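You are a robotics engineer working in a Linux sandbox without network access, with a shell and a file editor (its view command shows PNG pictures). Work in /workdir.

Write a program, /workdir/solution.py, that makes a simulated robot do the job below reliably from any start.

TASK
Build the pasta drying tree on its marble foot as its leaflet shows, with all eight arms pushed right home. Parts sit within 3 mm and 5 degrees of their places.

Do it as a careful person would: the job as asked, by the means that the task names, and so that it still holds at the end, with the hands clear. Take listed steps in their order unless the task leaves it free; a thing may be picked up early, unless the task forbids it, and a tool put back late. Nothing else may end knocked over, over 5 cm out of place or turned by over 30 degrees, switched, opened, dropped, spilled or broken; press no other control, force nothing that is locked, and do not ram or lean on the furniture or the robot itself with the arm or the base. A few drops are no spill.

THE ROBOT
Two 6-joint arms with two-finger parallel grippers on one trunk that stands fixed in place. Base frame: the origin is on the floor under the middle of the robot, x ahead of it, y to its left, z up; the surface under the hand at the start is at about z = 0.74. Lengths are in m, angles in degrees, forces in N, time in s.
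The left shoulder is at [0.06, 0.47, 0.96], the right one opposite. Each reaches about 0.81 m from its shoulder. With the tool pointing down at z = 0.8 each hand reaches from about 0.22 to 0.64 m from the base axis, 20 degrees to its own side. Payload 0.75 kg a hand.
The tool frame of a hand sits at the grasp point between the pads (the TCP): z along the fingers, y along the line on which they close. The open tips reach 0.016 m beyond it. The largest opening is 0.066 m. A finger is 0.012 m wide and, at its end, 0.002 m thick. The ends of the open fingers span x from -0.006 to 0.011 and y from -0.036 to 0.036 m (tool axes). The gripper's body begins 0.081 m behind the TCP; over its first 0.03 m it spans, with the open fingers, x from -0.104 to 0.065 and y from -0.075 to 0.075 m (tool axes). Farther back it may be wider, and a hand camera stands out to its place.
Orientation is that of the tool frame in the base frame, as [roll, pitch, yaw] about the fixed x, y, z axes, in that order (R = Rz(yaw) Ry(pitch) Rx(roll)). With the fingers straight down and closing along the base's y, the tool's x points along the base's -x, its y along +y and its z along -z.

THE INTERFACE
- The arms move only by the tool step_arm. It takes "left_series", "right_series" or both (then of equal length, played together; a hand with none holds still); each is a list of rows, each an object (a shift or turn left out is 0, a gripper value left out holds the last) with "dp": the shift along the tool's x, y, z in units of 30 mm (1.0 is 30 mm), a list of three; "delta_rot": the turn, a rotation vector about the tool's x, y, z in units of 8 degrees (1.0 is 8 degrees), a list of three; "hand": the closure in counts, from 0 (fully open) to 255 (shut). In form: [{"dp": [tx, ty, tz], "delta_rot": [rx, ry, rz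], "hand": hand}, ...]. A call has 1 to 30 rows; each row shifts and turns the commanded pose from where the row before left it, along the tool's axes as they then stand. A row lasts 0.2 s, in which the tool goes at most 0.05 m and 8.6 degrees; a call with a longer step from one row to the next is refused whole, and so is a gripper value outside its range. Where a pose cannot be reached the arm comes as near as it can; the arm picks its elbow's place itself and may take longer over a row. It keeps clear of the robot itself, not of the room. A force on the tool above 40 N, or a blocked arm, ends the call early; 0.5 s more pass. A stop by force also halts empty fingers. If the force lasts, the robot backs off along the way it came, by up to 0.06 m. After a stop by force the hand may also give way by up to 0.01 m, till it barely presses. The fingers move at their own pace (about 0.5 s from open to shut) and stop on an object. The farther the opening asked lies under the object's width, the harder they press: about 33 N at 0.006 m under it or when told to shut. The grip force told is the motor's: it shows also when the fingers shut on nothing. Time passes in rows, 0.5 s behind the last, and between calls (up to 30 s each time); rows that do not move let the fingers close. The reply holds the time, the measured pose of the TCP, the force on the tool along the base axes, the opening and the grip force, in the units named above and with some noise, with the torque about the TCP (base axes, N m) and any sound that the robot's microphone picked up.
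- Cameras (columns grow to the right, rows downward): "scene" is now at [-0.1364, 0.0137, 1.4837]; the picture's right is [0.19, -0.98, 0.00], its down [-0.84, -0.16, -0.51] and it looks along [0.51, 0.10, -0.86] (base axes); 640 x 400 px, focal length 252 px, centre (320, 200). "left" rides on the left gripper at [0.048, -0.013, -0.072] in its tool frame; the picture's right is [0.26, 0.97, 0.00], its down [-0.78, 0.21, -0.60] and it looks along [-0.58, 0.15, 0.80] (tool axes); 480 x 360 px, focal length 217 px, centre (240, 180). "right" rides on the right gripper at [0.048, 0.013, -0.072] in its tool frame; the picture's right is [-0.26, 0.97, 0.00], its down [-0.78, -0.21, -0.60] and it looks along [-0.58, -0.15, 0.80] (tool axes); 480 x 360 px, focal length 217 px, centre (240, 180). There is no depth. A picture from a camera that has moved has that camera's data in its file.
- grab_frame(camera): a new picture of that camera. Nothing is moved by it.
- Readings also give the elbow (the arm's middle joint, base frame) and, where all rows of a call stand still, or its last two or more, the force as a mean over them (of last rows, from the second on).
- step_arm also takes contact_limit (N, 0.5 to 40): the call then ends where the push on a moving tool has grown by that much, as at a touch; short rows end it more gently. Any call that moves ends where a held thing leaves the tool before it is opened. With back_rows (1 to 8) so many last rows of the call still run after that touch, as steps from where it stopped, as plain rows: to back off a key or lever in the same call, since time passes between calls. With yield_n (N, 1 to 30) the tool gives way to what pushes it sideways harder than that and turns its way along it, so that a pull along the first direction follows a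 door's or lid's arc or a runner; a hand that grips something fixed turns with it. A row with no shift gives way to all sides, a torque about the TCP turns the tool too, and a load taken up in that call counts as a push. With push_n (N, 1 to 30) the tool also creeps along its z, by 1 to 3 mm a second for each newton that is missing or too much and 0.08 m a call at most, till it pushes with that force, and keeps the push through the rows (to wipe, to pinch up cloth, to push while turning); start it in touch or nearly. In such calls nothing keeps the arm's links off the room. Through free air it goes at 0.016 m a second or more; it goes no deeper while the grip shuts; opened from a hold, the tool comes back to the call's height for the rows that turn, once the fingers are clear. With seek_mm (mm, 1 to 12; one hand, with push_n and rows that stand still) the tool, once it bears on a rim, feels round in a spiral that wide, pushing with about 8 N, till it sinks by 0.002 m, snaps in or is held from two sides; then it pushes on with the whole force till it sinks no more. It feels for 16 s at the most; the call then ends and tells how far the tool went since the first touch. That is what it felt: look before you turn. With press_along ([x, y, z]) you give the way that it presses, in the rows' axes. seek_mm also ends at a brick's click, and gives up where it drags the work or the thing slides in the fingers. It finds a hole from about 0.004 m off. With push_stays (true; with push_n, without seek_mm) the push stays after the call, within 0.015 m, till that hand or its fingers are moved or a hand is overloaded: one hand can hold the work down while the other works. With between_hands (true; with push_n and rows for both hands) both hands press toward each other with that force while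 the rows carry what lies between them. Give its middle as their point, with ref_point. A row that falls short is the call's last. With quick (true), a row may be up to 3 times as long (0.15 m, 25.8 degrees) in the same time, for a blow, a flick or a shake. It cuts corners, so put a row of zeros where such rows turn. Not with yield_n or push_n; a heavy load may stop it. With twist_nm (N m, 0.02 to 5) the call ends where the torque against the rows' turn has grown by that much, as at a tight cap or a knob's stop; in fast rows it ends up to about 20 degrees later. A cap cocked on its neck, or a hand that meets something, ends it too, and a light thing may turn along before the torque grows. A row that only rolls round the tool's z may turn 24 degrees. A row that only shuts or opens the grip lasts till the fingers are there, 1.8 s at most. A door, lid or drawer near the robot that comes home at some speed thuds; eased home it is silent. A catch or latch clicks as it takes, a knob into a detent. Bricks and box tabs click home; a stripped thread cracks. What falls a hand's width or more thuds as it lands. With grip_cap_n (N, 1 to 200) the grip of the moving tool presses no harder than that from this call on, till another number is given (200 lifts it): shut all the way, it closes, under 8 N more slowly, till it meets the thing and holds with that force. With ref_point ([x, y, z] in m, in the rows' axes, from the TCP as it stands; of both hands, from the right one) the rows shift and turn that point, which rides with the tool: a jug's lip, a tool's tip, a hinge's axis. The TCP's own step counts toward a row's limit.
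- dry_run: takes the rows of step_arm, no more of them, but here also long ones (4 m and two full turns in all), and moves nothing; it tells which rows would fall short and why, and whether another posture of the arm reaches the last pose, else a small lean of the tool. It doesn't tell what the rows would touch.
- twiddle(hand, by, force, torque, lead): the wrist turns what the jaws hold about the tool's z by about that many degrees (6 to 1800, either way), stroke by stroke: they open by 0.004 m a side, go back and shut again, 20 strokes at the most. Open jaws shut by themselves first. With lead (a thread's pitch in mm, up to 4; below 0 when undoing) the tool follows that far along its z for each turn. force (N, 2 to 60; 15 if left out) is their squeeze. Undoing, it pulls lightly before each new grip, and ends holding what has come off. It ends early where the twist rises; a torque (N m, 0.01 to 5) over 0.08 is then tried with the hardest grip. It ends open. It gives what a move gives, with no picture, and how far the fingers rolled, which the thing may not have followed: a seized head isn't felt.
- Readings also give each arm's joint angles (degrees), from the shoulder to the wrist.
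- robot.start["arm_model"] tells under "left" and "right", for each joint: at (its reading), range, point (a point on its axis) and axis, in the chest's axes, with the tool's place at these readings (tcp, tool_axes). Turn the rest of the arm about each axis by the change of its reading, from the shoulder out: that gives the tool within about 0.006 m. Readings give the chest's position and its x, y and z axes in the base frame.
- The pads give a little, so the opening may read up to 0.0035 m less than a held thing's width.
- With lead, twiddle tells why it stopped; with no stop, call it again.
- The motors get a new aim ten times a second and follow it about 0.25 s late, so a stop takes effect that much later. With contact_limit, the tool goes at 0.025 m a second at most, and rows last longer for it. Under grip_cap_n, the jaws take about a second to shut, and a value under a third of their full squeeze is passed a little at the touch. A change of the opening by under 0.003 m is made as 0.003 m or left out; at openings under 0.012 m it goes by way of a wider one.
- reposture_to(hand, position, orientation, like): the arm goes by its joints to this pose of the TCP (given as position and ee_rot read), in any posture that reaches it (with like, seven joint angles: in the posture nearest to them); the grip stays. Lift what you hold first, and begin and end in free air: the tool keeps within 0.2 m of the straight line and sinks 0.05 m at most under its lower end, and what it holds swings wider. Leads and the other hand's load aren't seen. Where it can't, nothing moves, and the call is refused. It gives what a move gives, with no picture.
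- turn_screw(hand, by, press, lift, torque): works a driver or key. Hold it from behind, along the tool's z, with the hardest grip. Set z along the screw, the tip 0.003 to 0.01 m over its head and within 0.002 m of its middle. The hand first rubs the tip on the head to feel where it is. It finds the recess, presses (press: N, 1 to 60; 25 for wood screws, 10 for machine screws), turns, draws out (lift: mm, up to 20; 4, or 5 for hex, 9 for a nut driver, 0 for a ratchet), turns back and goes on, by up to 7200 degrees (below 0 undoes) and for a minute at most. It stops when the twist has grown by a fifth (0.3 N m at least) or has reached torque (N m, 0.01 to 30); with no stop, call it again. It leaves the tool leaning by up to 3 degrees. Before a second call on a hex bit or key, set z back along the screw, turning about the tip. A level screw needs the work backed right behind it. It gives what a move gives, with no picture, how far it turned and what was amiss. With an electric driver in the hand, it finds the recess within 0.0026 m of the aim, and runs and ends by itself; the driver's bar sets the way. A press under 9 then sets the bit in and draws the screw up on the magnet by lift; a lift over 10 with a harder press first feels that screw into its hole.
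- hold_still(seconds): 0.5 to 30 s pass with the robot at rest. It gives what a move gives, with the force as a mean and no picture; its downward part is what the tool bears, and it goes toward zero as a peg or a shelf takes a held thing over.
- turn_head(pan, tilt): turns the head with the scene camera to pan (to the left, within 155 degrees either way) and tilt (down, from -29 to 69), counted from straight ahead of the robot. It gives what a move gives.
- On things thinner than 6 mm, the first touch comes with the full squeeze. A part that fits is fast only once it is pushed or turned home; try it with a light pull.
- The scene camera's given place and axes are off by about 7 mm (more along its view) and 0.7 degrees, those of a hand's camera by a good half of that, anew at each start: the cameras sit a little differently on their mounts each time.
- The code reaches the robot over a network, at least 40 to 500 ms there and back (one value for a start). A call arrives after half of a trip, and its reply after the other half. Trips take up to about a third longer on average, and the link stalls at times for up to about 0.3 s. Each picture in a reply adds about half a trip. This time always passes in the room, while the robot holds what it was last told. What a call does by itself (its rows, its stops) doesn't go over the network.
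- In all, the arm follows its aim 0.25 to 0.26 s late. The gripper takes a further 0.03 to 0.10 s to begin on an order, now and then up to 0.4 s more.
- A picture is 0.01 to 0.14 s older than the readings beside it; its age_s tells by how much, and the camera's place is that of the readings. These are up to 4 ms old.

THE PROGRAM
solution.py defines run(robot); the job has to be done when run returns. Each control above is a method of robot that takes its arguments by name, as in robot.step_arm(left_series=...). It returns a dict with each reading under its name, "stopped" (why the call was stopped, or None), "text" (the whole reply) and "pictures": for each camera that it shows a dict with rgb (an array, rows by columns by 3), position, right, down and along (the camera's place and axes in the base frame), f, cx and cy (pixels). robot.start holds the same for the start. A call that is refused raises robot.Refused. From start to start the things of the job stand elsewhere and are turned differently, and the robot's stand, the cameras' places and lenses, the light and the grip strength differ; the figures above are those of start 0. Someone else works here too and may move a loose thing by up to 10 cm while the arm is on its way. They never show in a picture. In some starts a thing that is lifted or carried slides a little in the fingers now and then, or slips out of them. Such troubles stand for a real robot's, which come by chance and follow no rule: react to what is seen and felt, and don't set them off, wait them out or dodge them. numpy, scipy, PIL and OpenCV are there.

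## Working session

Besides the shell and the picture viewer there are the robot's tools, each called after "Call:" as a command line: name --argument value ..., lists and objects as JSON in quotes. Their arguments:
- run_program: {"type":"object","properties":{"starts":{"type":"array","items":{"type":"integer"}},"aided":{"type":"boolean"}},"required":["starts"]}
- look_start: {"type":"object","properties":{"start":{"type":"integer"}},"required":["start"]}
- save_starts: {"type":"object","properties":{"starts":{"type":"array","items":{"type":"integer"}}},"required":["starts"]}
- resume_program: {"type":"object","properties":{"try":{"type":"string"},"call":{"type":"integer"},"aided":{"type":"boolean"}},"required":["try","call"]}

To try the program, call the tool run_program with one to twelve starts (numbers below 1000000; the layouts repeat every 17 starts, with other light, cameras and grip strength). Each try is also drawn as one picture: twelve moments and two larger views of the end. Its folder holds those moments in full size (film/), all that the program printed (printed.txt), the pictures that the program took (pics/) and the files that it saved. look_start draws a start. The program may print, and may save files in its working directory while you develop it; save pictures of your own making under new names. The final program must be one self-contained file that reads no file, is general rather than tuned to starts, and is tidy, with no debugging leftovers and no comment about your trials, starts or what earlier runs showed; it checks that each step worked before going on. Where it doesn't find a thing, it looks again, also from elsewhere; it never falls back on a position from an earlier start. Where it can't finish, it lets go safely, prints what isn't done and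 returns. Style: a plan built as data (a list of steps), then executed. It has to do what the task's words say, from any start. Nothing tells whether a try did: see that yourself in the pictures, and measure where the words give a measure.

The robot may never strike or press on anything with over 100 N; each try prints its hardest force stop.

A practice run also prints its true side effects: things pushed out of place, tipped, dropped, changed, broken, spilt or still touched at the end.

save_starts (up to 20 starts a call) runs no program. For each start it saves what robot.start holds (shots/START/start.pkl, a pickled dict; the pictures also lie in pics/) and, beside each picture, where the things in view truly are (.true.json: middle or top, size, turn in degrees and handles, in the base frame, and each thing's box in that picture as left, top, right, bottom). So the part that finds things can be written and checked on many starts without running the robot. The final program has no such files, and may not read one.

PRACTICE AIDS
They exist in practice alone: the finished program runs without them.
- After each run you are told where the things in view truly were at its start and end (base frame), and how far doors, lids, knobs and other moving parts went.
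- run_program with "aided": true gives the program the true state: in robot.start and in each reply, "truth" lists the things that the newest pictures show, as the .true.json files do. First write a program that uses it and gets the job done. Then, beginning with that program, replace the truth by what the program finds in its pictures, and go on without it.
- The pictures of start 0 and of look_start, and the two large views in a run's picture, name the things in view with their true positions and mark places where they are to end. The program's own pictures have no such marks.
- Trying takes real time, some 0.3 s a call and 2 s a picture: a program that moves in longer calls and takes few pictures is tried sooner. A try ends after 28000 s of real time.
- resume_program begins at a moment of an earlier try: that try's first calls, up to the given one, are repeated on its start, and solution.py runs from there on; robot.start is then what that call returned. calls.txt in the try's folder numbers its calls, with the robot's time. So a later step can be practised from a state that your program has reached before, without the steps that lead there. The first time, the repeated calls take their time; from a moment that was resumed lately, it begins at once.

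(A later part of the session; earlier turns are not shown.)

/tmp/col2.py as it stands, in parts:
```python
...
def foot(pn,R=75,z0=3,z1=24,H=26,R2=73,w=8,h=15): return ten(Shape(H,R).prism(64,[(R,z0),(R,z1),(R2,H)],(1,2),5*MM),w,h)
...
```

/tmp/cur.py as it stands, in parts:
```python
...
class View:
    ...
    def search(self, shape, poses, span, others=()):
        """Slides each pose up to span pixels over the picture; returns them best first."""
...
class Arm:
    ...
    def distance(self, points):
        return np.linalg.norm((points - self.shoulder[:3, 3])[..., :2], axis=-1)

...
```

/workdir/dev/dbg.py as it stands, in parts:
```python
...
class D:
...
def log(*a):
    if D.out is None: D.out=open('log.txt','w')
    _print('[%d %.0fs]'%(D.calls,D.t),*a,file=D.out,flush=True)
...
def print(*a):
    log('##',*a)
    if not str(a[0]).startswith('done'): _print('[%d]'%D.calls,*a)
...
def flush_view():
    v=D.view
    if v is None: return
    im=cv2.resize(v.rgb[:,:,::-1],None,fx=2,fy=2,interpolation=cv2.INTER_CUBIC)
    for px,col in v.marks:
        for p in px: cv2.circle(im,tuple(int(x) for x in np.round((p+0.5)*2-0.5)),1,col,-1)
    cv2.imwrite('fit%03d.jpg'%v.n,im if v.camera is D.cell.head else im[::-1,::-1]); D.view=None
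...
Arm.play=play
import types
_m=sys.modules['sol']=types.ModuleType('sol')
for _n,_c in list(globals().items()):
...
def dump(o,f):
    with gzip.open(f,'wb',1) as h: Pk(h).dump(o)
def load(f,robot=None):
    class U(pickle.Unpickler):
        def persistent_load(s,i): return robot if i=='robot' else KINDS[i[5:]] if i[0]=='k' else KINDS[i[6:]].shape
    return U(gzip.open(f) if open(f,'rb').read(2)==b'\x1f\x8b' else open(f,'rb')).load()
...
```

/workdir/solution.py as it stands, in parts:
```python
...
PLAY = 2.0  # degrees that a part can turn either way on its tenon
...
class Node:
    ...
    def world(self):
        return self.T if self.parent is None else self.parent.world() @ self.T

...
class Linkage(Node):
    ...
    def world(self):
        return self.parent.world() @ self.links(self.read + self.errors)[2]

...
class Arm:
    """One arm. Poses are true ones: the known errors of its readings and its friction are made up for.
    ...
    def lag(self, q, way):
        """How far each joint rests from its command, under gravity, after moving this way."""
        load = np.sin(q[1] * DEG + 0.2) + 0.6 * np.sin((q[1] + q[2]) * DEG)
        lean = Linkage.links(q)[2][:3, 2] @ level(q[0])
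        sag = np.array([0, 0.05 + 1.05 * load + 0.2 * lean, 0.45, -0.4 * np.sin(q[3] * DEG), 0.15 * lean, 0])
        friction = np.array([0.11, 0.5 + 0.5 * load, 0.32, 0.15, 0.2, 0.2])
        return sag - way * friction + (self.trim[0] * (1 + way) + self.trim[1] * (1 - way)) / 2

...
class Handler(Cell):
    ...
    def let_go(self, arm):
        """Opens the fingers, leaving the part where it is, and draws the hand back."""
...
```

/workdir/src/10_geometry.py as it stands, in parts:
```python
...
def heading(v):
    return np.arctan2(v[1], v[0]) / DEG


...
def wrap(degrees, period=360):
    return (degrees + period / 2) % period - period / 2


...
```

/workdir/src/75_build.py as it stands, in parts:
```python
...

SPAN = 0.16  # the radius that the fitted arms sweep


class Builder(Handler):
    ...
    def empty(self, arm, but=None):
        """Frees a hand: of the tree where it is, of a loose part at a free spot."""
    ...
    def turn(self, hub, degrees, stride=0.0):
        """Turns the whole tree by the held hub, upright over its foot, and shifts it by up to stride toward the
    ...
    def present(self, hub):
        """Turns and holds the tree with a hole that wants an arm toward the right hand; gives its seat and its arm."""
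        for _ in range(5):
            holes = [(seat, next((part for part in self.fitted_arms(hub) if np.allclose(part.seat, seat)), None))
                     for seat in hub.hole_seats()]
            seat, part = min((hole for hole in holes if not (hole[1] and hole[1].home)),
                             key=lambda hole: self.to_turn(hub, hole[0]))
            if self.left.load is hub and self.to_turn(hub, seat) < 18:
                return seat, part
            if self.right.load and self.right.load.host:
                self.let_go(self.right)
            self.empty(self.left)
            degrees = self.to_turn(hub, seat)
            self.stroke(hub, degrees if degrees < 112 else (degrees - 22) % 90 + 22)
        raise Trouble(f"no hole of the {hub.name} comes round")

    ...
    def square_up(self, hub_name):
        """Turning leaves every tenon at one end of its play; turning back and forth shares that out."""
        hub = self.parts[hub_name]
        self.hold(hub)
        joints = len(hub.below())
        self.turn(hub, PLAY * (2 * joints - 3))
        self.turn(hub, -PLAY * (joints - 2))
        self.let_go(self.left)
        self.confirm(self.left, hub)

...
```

```bash
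cd /workdir && export OMP_NUM_THREADS=1 OPENBLAS_NUM_THREADS=1 && cat src/*.py dev/dbg.py > /tmp/soldev.py && cat > dev/trims.py <<'EOF'
import sys,re,glob,os,numpy as np
sys.path.insert(0,'/tmp')
import soldev as S
np.set_printoptions(precision=2,suppress=True,linewidth=220)
for f in sorted(glob.glob('runs/*/log.txt')):
    d=os.path.dirname(f); n=int(os.path.basename(d)[:3])
    if not int(sys.argv[1])<=n<=int(sys.argv[2]): continue
    L=open(f).read().split('\n')
    i=[k for k,l in enumerate(L) if 'done: square up the tree under the teal' in l]
    if not i: continue
    c=int(L[i[0]][1:].split()[0])
    try: b,_=S.load(d+'/state%04d.pkl'%c)
    except Exception as e: print(d,e); continue
    e=[]
    for k in range(i[0],len(L)-1):
        s=re.search(r'settle (left|right) (\d) \[(.*)\]',L[k])
        if s and ' push ' in L[k+1] and 'off [' in L[k+1]: e.append(np.linalg.norm([float(x) for x in s[3].split()[:3]]))
    q=[l.split(' q ')[1] for l in L[i[0]:] if 'GRASPED left finial' in l]
    t=b.left.trim
    print(d[5:],np.array(e),'fric',(t[1]-t[0])/2,'sag',t.mean(0),'dist %.2f'%b.left.distance(b.foot.at))
EOF
python dev/trims.py 46 58
```

```text
046_start239 [3.12] fric [0.15 0.11 0.19 0.32 0.13 0.28] sag [ 0.22  0.68 -0.79 -0.24  0.24 -0.12] dist 0.60
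046_start240 [3.41] fric [ 0.2  -0.05  0.19 -0.08  0.41 -0.15] sag [-0.3   0.37 -0.59  0.    0.48 -0.15] dist 0.54
046_start241 [0.95] fric [ 0.13  0.15  0.06  0.07 -0.05  0.14] sag [-0.23 -0.28  0.71  0.08 -0.12 -0.44] dist 0.54
046_start242 [3.03] fric [0.11 0.2  0.14 0.11 0.43 0.11] sag [-0.24  0.18 -0.34  0.02  0.4  -0.19] dist 0.60
046_start243 [1.] fric [ 0.    0.03  0.09  0.28 -0.03  0.22] sag [-0.12  0.36  0.32 -0.05 -0.47 -0.32] dist 0.54
046_start244 [2.09] fric [ 0.03  0.05 -0.01  0.36 -0.09  0.21] sag [-0.34  0.4   0.31  0.15 -0.57 -0.68] dist 0.56
046_start245 [1.67] fric [-0.01 -0.02  0.03  0.23  0.11  0.47] sag [ 0.33  0.24 -0.44 -0.31  0.04  0.26] dist 0.59
046_start246 [0.44] fric [ 0.22  0.13  0.13 -0.02  0.02  0.19] sag [-0.33  0.3  -0.55  0.44  0.22 -0.29] dist 0.60
046_start247 [5.65] fric [0.05 0.47 0.83 0.21 0.04 0.53] sag [ 0.15  0.23  0.26  0.27 -0.85 -0.4 ] dist 0.60
046_start248 [0.77] fric [0.08 0.57 0.7  0.16 0.16 0.45] sag [ 0.17 -0.15 -0.34 -0.15  0.28  0.45] dist 0.59
046_start249 [1.75] fric [ 0.01  0.04  0.17 -0.1  -0.06  0.12] sag [-0.05  0.35 -0.29  0.13 -0.01 -0.01] dist 0.60
046_start250 [0.94] fric [ 0.1   0.18  0.25 -0.05 -0.13 -0.22] sag [ 0.12 -0.39  1.    0.03 -0.34 -0.  ] dist 0.60
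048_start1002 [0.7] fric [ 0.04  0.16  0.13 -0.09 -0.03 -0.16] sag [ 0.07 -0.26  0.44  0.09 -0.17 -0.31] dist 0.58
048_start1008 [0.93] fric [ 0.02  0.04  0.25  0.15 -0.06  0.13] sag [-0.25  0.53  0.03  0.06 -0.32 -0.46] dist 0.57
052_start260 [1.62] fric [ 0.02  0.01  0.3  -0.13 -0.1   0.06] sag [ 0.1   0.95 -0.95 -0.14  0.09  0.28] dist 0.54
052_start261 [0.99] fric [ 0.07  0.34  0.42 -0.15 -0.16 -0.07] sag [-0.08  0.25  0.3   0.33 -0.38 -0.14] dist 0.56
052_start262 [0.63] fric [-0.01  0.32  0.46  0.13  0.15  0.46] sag [-0.01 -0.22  0.64  0.19 -0.25 -0.34] dist 0.59
052_start263 [1.27] fric [0.14 0.07 0.19 0.51 0.07 0.98] sag [-0.37  0.01  1.19  0.51 -0.53 -1.08] dist 0.60
052_start264 [2.05] fric [0.12 0.23 0.48 0.03 0.04 0.09] sag [-0.11 -0.07  0.36  0.04 -0.17 -0.18] dist 0.60
052_start265 [0.85] fric [ 0.16  0.03 -0.1  -0.04 -0.02  0.01] sag [ 0.07 -0.34  0.62  0.11 -0.05 -0.22] dist 0.60
052_start266 [0.37] fric [ 0.05  0.27  0.08 -0.05  0.07 -0.08] sag [-0.04 -0.29  0.26  0.03  0.14  0.01] dist 0.60
052_start267 [0.83] fric [ 0.09  0.29  0.89 -0.05  0.16  0.02] sag [ 0.07  1.07 -1.15 -0.12  0.13  0.17] dist 0.61
052_start268 [1.01] fric [ 0.06  0.3   0.18 -0.04 -0.06 -0.06] sag [-0.01  0.   -0.02 -0.2   0.04  0.02] dist 0.56
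052_start270 [1.42] fric [ 0.05  0.41  0.75 -0.03  0.16 -0.02] sag [-0.09 -1.15  1.44  0.16 -0.23 -0.19] dist 0.60
052_start271 [0.87] fric [0.08 0.39 0.41 0.24 0.73 0.48] sag [ 0.57 -0.32  0.08 -0.36 -0.    0.74] dist 0.57
054_start269 [0.81] fric [0.07 0.43 0.6  0.11 0.18 0.18] sag [ 0.05  0.1   0.38  0.15 -0.37 -0.13] dist 0.59
054_start272 [0.81] fric [ 0.15  0.04 -0.01 -0.    0.04 -0.15] sag [-0.19  0.08  0.1   0.12 -0.08  0.04] dist 0.60
054_start273 [22.01 18.27  7.55  3.86] fric [ 0.14  0.4   0.82 -0.03 -0.09  0.35] sag [-0.08 -0.39  1.1   0.17 -0.85 -0.71] dist 0.60
054_start274 [1.85] fric [ 0.04  0.15  0.12  0.05 -0.17 -0.05] sag [-0.08  0.17  0.09  0.35 -0.15 -0.33] dist 0.54
054_start275 [0.35] fric [ 0.02  0.19 -0.04  0.03  0.18  0.28] sag [-0.15  0.37 -0.25 -0.04  0.07 -0.12] dist 0.54
054_start276 [2.24] fric [0.19 0.22 0.46 0.02 0.23 0.13] sag [ 0.01 -0.12  0.37 -0.03  0.13 -0.  ] dist 0.60
054_start277 [1.64 0.91] fric [ 0.01  0.12  0.27 -0.03 -0.15  0.09] sag [-0.02 -0.26  0.87 -0.13 -0.59 -0.17] dist 0.54
054_start278 [1.71] fric [ 0.1   0.51  0.33  0.03 -0.05  0.08] sag [ 0.55  0.04 -0.06 -0.33 -0.2   0.47] dist 0.55
054_start279 [3.18] fric [0.07 0.   0.32 0.59 0.4  0.94] sag [-0.59 -0.13 -0.29  0.38  0.68 -0.43] dist 0.59
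054_start280 [0.64] fric [0.21 0.1  0.27 0.05 0.14 0.18] sag [ 0.1  -0.38  0.02  0.08  0.3   0.15] dist 0.60
054_start281 [5.33] fric [0.06 0.04 0.17 0.1  0.07 0.04] sag [-0.02  0.27  0.19  0.12 -0.28 -0.4 ] dist 0.60
054_start282 [0.84] fric [ 0.09  0.06  0.21 -0.02 -0.07  0.05] sag [ 0.03 -0.21  0.67  0.09 -0.49 -0.15] dist 0.60
```

```bash
cd /workdir && for s in 273 281; do echo == $s; awk '/done: square up the tree under the teal/{f=1} f' runs/054_start$s/log.txt | grep -v "track\|ident" | cut -c1-230 | head -60; done
```

```text
== 273
[573 1258s] ## done: square up the tree under the teal hub
[573 1258s]    settle travel right [-1.7 -0.8 -0.2  0.5 -0.5  0.1]
[573 1258s]    settle travel right [-1.7 -0.8 -0.2  0.5 -0.5  0.1]
[574 1264s]    settle travel left [ 1.3 -1.  -9.9 -0.8 -0.2 -0.3]
[575 1264s]  pic 128 left
[579 1271s]    settle left 4 [ 2.8 -1.7 -1.5 -0.7 -1.3 -0.7]
[580 1271s]  pic 129 left
[584 1278s]    settle left 4 [ 2.4 -1.   0.9 -0.5 -1.3 -0.5]
[586 1282s]   GRASPED left finial (0,) w 32.8 tilt 36 [ 1.5 -0.1 -5.5 -0.   1.  -0. ] q [ -2.  32. 120. -70.  35. 130.]
[589 1293s]    settle travel left [-3.3  1.7 -5.   0.2 -0.6  0.4]
[590 1293s]  pic 130 left
[594 1301s]    settle left 4 [-1.8  0.7 -6.2  0.5 -0.3 -0.2]
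[595 1301s]  pic 131 left
[599 1309s]    settle left 4 [ 0.4  2.1 -6.   0.4 -0.   0.3]
[600 1309s]  pic 132 left
[604 1316s]    settle left 4 [-0.2  0.8 -2.4  0.1 -0.  -0. ]
[605 1316s]  pic 133 left
[609 1324s]    settle left 4 [-0.3 -0.4 22.  -2.2 -1.2  0.2]
[610 1328s]    push left [ 2.8  1.1  6.1 -0.7 -1.8 -0. ] F [ 4.2 -7.1 19.5] other [0. 0. 0.] dq10 [ -1 -10  12  13 -17  -4] [ 0  1  1  1 -1  0] off [ 2.8 -1.1 15.1]
[611 1332s]    rock left [ 5.  -4.5  6.1 -1.4 -1.6  0.5] F [-11.2  19.1  -6.5] other [0. 0. 0.] dq10 [ -1   0  -4  10 -16 -10] [-1  1 -1  1 -1 -1] off [ 0.5 -6.7 15.1]
[613 1336s] ## trouble (put the finial on the teal hub): the finial does not go into its fit
[613 1336s]    settle travel right [-0.8 -1.2  0.3  0.4 -0.3  0.1]
[613 1336s]    settle travel left [ 1.8 -1.3 -8.1 -1.4 -1.5  0.3]
[614 1336s]  pic 134 left
[616 1340s]    settle left 2 [ 1.1 -0.4 -0.8 -0.1 -0.4 -0.2]
[617 1340s]  pic 135 left
[621 1348s]    settle left 4 [-1.4  3.4 17.9 -1.5 -1.4 -0.3]
[622 1351s]    push left [-0.5  1.3  5.9 -0.9 -1.3  0.3] F [-9.3 13.5  6.7] other [0. 0. 0.] dq10 [ -2 -14  18  11 -17  -9] [-1  1  1  1 -1 -1] off [-0.   1.9 14.9]
[623 1356s]    rock left [-3.1  4.7  4.5 -0.4 -0.7  0.2] F [ 5.7 -7.1 -1.4] other [ 0.   0.  -0.1] dq10 [ -2 -18  24   7 -12  -6] [-1 -1  1  1 -1 -1] off [ 0.3  6.1 13.5]
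[625 1359s] ## trouble (put the finial on the teal hub): the finial does not go into its fit
[625 1359s]    settle travel right [-0.8 -1.2  0.2  0.4 -0.3  0. ]
[626 1361s]    settle travel left [-2.3 -0.4 -2.7 -0.2  0.7 -0.5]
[627 1361s]  pic 136 left
[629 1366s]    settle left 2 [ 0.4  1.4 -0.8  0.1  0.2  0.5]
[630 1366s]  pic 137 left
[634 1374s]    settle left 4 [-1.8  3.4  6.5 -0.5 -0.7 -0. ]
[635 1376s]    push left [-0.6  0.5  5.5 -1.2 -0.2  0.1] F [-4.   6.9 10.8] other [0. 0. 0.] dq10 [  1 -10  11  -4 -11  -1] [ 0  1  1 -1 -1 -1] off [ 0.  -0.8 14.5]
[636 1381s]    rock left [-2.2  3.6  6.5 -0.2 -0.9 -0. ] F [ 13.6 -19.9   6.6] other [0. 0. 0.] dq10 [ -2 -15  15   8  -6  -3] [-1 -1  1  1 -1 -1] off [ 1.   2.5 15.5]
[638 1384s] ## trouble (put the finial on the teal hub): the finial does not go into its fit
[638 1384s]    settle travel right [-0.8 -1.2  0.2  0.4 -0.3  0. ]
[638 1384s]    settle travel left [-2.5  2.4 -6.1 -0.  -0.7 -0.4]
[639 1384s]  pic 138 left
[643 1392s]    settle left 4 [-0.1 -1.1  0.2 -0.3 -0.1 -0.1]
[644 1392s]  pic 139 left
[648 1400s]    settle left 4 [-1.9  2.  -2.7  0.2  0.4  0. ]
[649 1402s]    push left [ 0.9  0.7  5.4 -0.4 -0.9  0.2] F [ 2.5 -4.5 14.5] other [0. 0. 0.] dq10 [-1 -6  3  7 -5 -4] [ 0  1  1  1 -1 -1] off [ 2.6  1.8 14.4]
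[650 1406s]    rock left [-0.7  1.3 -7.9  1.   0.1  0.3] F [ 0.7 -1.6  6. ] other [0. 0. 0.] dq10 [-2  4  6  8  0 -6] [-1  1  1  1 -1 -1] off [1.9 3.3 1.1]
[651 1408s]    push left [ 2.4 -0.1 18.5 -1.9 -1.6  0.3] F [ 0.5 -3.2 22.3] other [0. 0. 0.] dq10 [  1 -16   0   5  -9  -5] [ 1  1  1  1 -1 -1] off [ 3.1  0.2 14.5]
[652 1413s]    rock left [ 2.5 -2.9  3.7 -0.1 -0.8  0.2] F [-12.1  19.7  -7.2] other [0. 0. 0.] dq10 [ -2   5 -13   8   4  -4] [-1  1 -1  1  1 -1] off [ 1.4 -1.9 -0.3]
[653 1413s]  pic 140 left
[653 1413s]   PRESSED finial [ 0.1 -0.9 -0.1  0.4 -0.4 -0.3]
[657 1419s]  pic 141 left
[657 1419s]   PROUD finial -0.8 [-0.2 -0.1 -0.8  0.8 -0.2  1.7] foot [421, -11, 760] y-45 t0 | column [421, -11, 838] y135 t0 | dark hub [421, -11, 921] y-45 t0 | spacer [422, -10, 959] y-45 t0 | teal hub [421, -10, 997] y45 t0 | 
[657 1419s] ## done: put the finial on the teal hub
[658 1425s]    settle travel left [-4.4  1.2  4.  -0.6  0.2 -0.4]
[658 1425s]    settle travel right [-0.9 -1.5 -0.   0.4 -0.3  0. ]
[658 1425s] ## calls 658 pics 141 cpu 72
== 281
[561 1108s] ## done: square up the tree under the teal hub
[561 1108s]    settle travel right [-0.7 -1.5  1.1  0.  -0.2  0.1]
[561 1108s]    settle travel right [-0.7 -1.5  1.1  0.  -0.2  0.1]
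[562 1114s]    settle travel left [-1.   0.1 -3.5  0.1 -0.  -0.2]
[563 1114s]  pic 130 left
[564 1117s]    settle left 1 [ 2.3 -1.  -0.7  0.  -0.4 -0.2]
[565 1117s]  pic 131 left
[566 1118s]    settle left 1 [-0.  -0.2  0.   0.  -0.1 -0.3]
[568 1122s]   GRASPED left finial (0,) w 33.0 tilt 25 [ 0.1  0.  -0.5 -0.   0.  -0. ] q [-18.  49.  75.   5.  31.  -4.]
[571 1133s]    settle travel left [-1.   0.5 -2.6  0.1 -0.   0.1]
[572 1133s]  pic 132 left
[575 1139s]    settle left 3 [-0.8 -0.1 -0.4 -0.2 -0.1 -0.3]
[576 1139s]  pic 133 left
[580 1145s]    settle left 4 [-1.1  0.4 -5.2  0.2  0.3 -0.3]
[581 1146s]    push left [-0.7  1.3 -1.   0.1  0.1  0.1] F [ 17.9 -26.5   8.2] other [0. 0. 0.] dq10 [ 0 -3  7 -1 -2 -1] [ 0 -1  1  1 -1 -1] off [-1.4  0.6  8. ]
[582 1148s]    push left [-0.3  0.8 -1.5 -0.  -0.   0.1] F [ 17.8 -25.7   8.3] other [0. 0. 0.] dq10 [ 0 -4  9  1 -6 -1] [-1 -1  1  1 -1 -1] off [-0.8  0.4  1.5]
[583 1149s]    push left [-0.   1.4  3.7 -0.3 -0.3  0.2] F [ 11.7 -18.7   5.6] other [0. 0. 0.] dq10 [ 0 -7  7  1 -4 -2] [ 0 -1  1  1 -1 -1] off [-0.9  1.  -0.3]
[584 1149s]  pic 134 left
[584 1149s]   PRESSED finial [-0.4 -0.1 -0.1  0.  -0.4  0.2]
[588 1154s]  pic 135 left
[588 1154s]   PROUD finial -0.9 [ 0.2  0.1 -0.9  0.2  0.8  1.5] foot [422, -11, 760] y-40 t0 | column [422, -11, 838] y50 t0 | dark hub [422, -11, 921] y-40 t0 | spacer [422, -11, 959] y49 t0 | teal hub [422, -11, 997] y-41 t0 | f
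[588 1154s] ## done: put the finial on the teal hub
[589 1160s]    settle travel left [-1.8 -0.1 -3.2 -0.5 -0.4 -0.1]
[589 1160s]    settle travel right [ 0.6 -1.7  1.1  0.1 -0.1 -0. ]
[589 1160s] ## calls 589 pics 135 cpu 71
```

```bash
cd /workdir && python - <<'EOF'
import re
p='src/75_build.py'; s=open(p).read()
s=s.replace('''SPAN = 0.16  # the radius that the fitted arms sweep
''','''SPAN = 0.16  # the radius that the fitted arms sweep
TWIST = 2.35  # degrees by which a tenon is twisted when it turns the foot
''')
s=s.replace('''                self.let_go(self.right)
            self.empty(self.left)
            degrees''','''                self.let_go(self.right)
            if self.left.load is hub:  # let go while twisted, the tree would spring back and jolt its arms loose
                self.square_up(hub.name)
            self.empty(self.left)
            degrees''')
s=s.replace('''        self.turn(hub, PLAY * (2 * joints - 3))
        self.turn(hub, -PLAY * (joints - 2))
''','''        square = heading(hub.world()[:3, 0]) + TWIST * joints - PLAY
        for beyond in (PLAY * (joints - 2), 0):
            self.turn(hub, wrap(square + beyond - heading(hub.world()[:3, 0])))
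''')
open(p,'w').write(s)
p='dev/dbg.py'; s=open(p).read()
s=s.replace('''import types
''','''D.follows=[]
_follow=Arm.follow
def follow(s,path):
    q0=s.linkage.read.copy(); names=[f.name for f in traceback.extract_stack(limit=8)]
    _follow(s,path)
    D.follows.append(dict(side=s.side,call=D.calls,q0=q0,goal=path[-1],before=path[-2] if len(path)>1 else q0,n=len(path),way=s.way.copy(),trim=s.trim.copy(),lag=s.lag(path[-1],s.way),read=s.linkage.read.copy(),load=s.load and s.load.name,host=bool(s.load and s.load.host),names=[n for n in names if n not in ('g','follow')]))
Arm.follow=follow
import types
''')
s=s.replace('''    flush_view(); print('calls\'''','''    pickle.dump(D.follows,open('follows.pkl','wb'))
    flush_view(); print('calls\'''')
open(p,'w').write(s)
EOF
diff <(cat src/*.py) final_candidate_2.py; grep -n "def wrap" -A4 src/10_geometry.py; tools/exp.sh "MAXFAIL=25"; tail -5 solution.py
```

```text
1747d1746
< TWIST = 2.35  # degrees by which a tenon is twisted when it turns the foot
2048,2049d2046
<             if self.left.load is hub:  # let go while twisted, the tree would spring back and jolt its arms loose
<                 self.square_up(hub.name)
2083,2085c2080,2081
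<         square = heading(hub.world()[:3, 0]) + TWIST * joints - PLAY
<         for beyond in (PLAY * (joints - 2), 0):
<             self.turn(hub, wrap(square + beyond - heading(hub.world()[:3, 0])))
---
>         self.turn(hub, PLAY * (2 * joints - 3))
>         self.turn(hub, -PLAY * (joints - 2))
107:def wrap(degrees, period=360):
108-    return (degrees + period / 2) % period - period / 2
109-
110-
111-def slope_of(T):
    except Exception: print(traceback.format_exc()[-900:])
    pickle.dump(D.follows,open('follows.pkl','wb'))
    flush_view(); print('calls',D.calls,'pics',D.n,'cpu %.0f'%(time.process_time()-t0))
MAXFAIL=10
MAXFAIL=25
```

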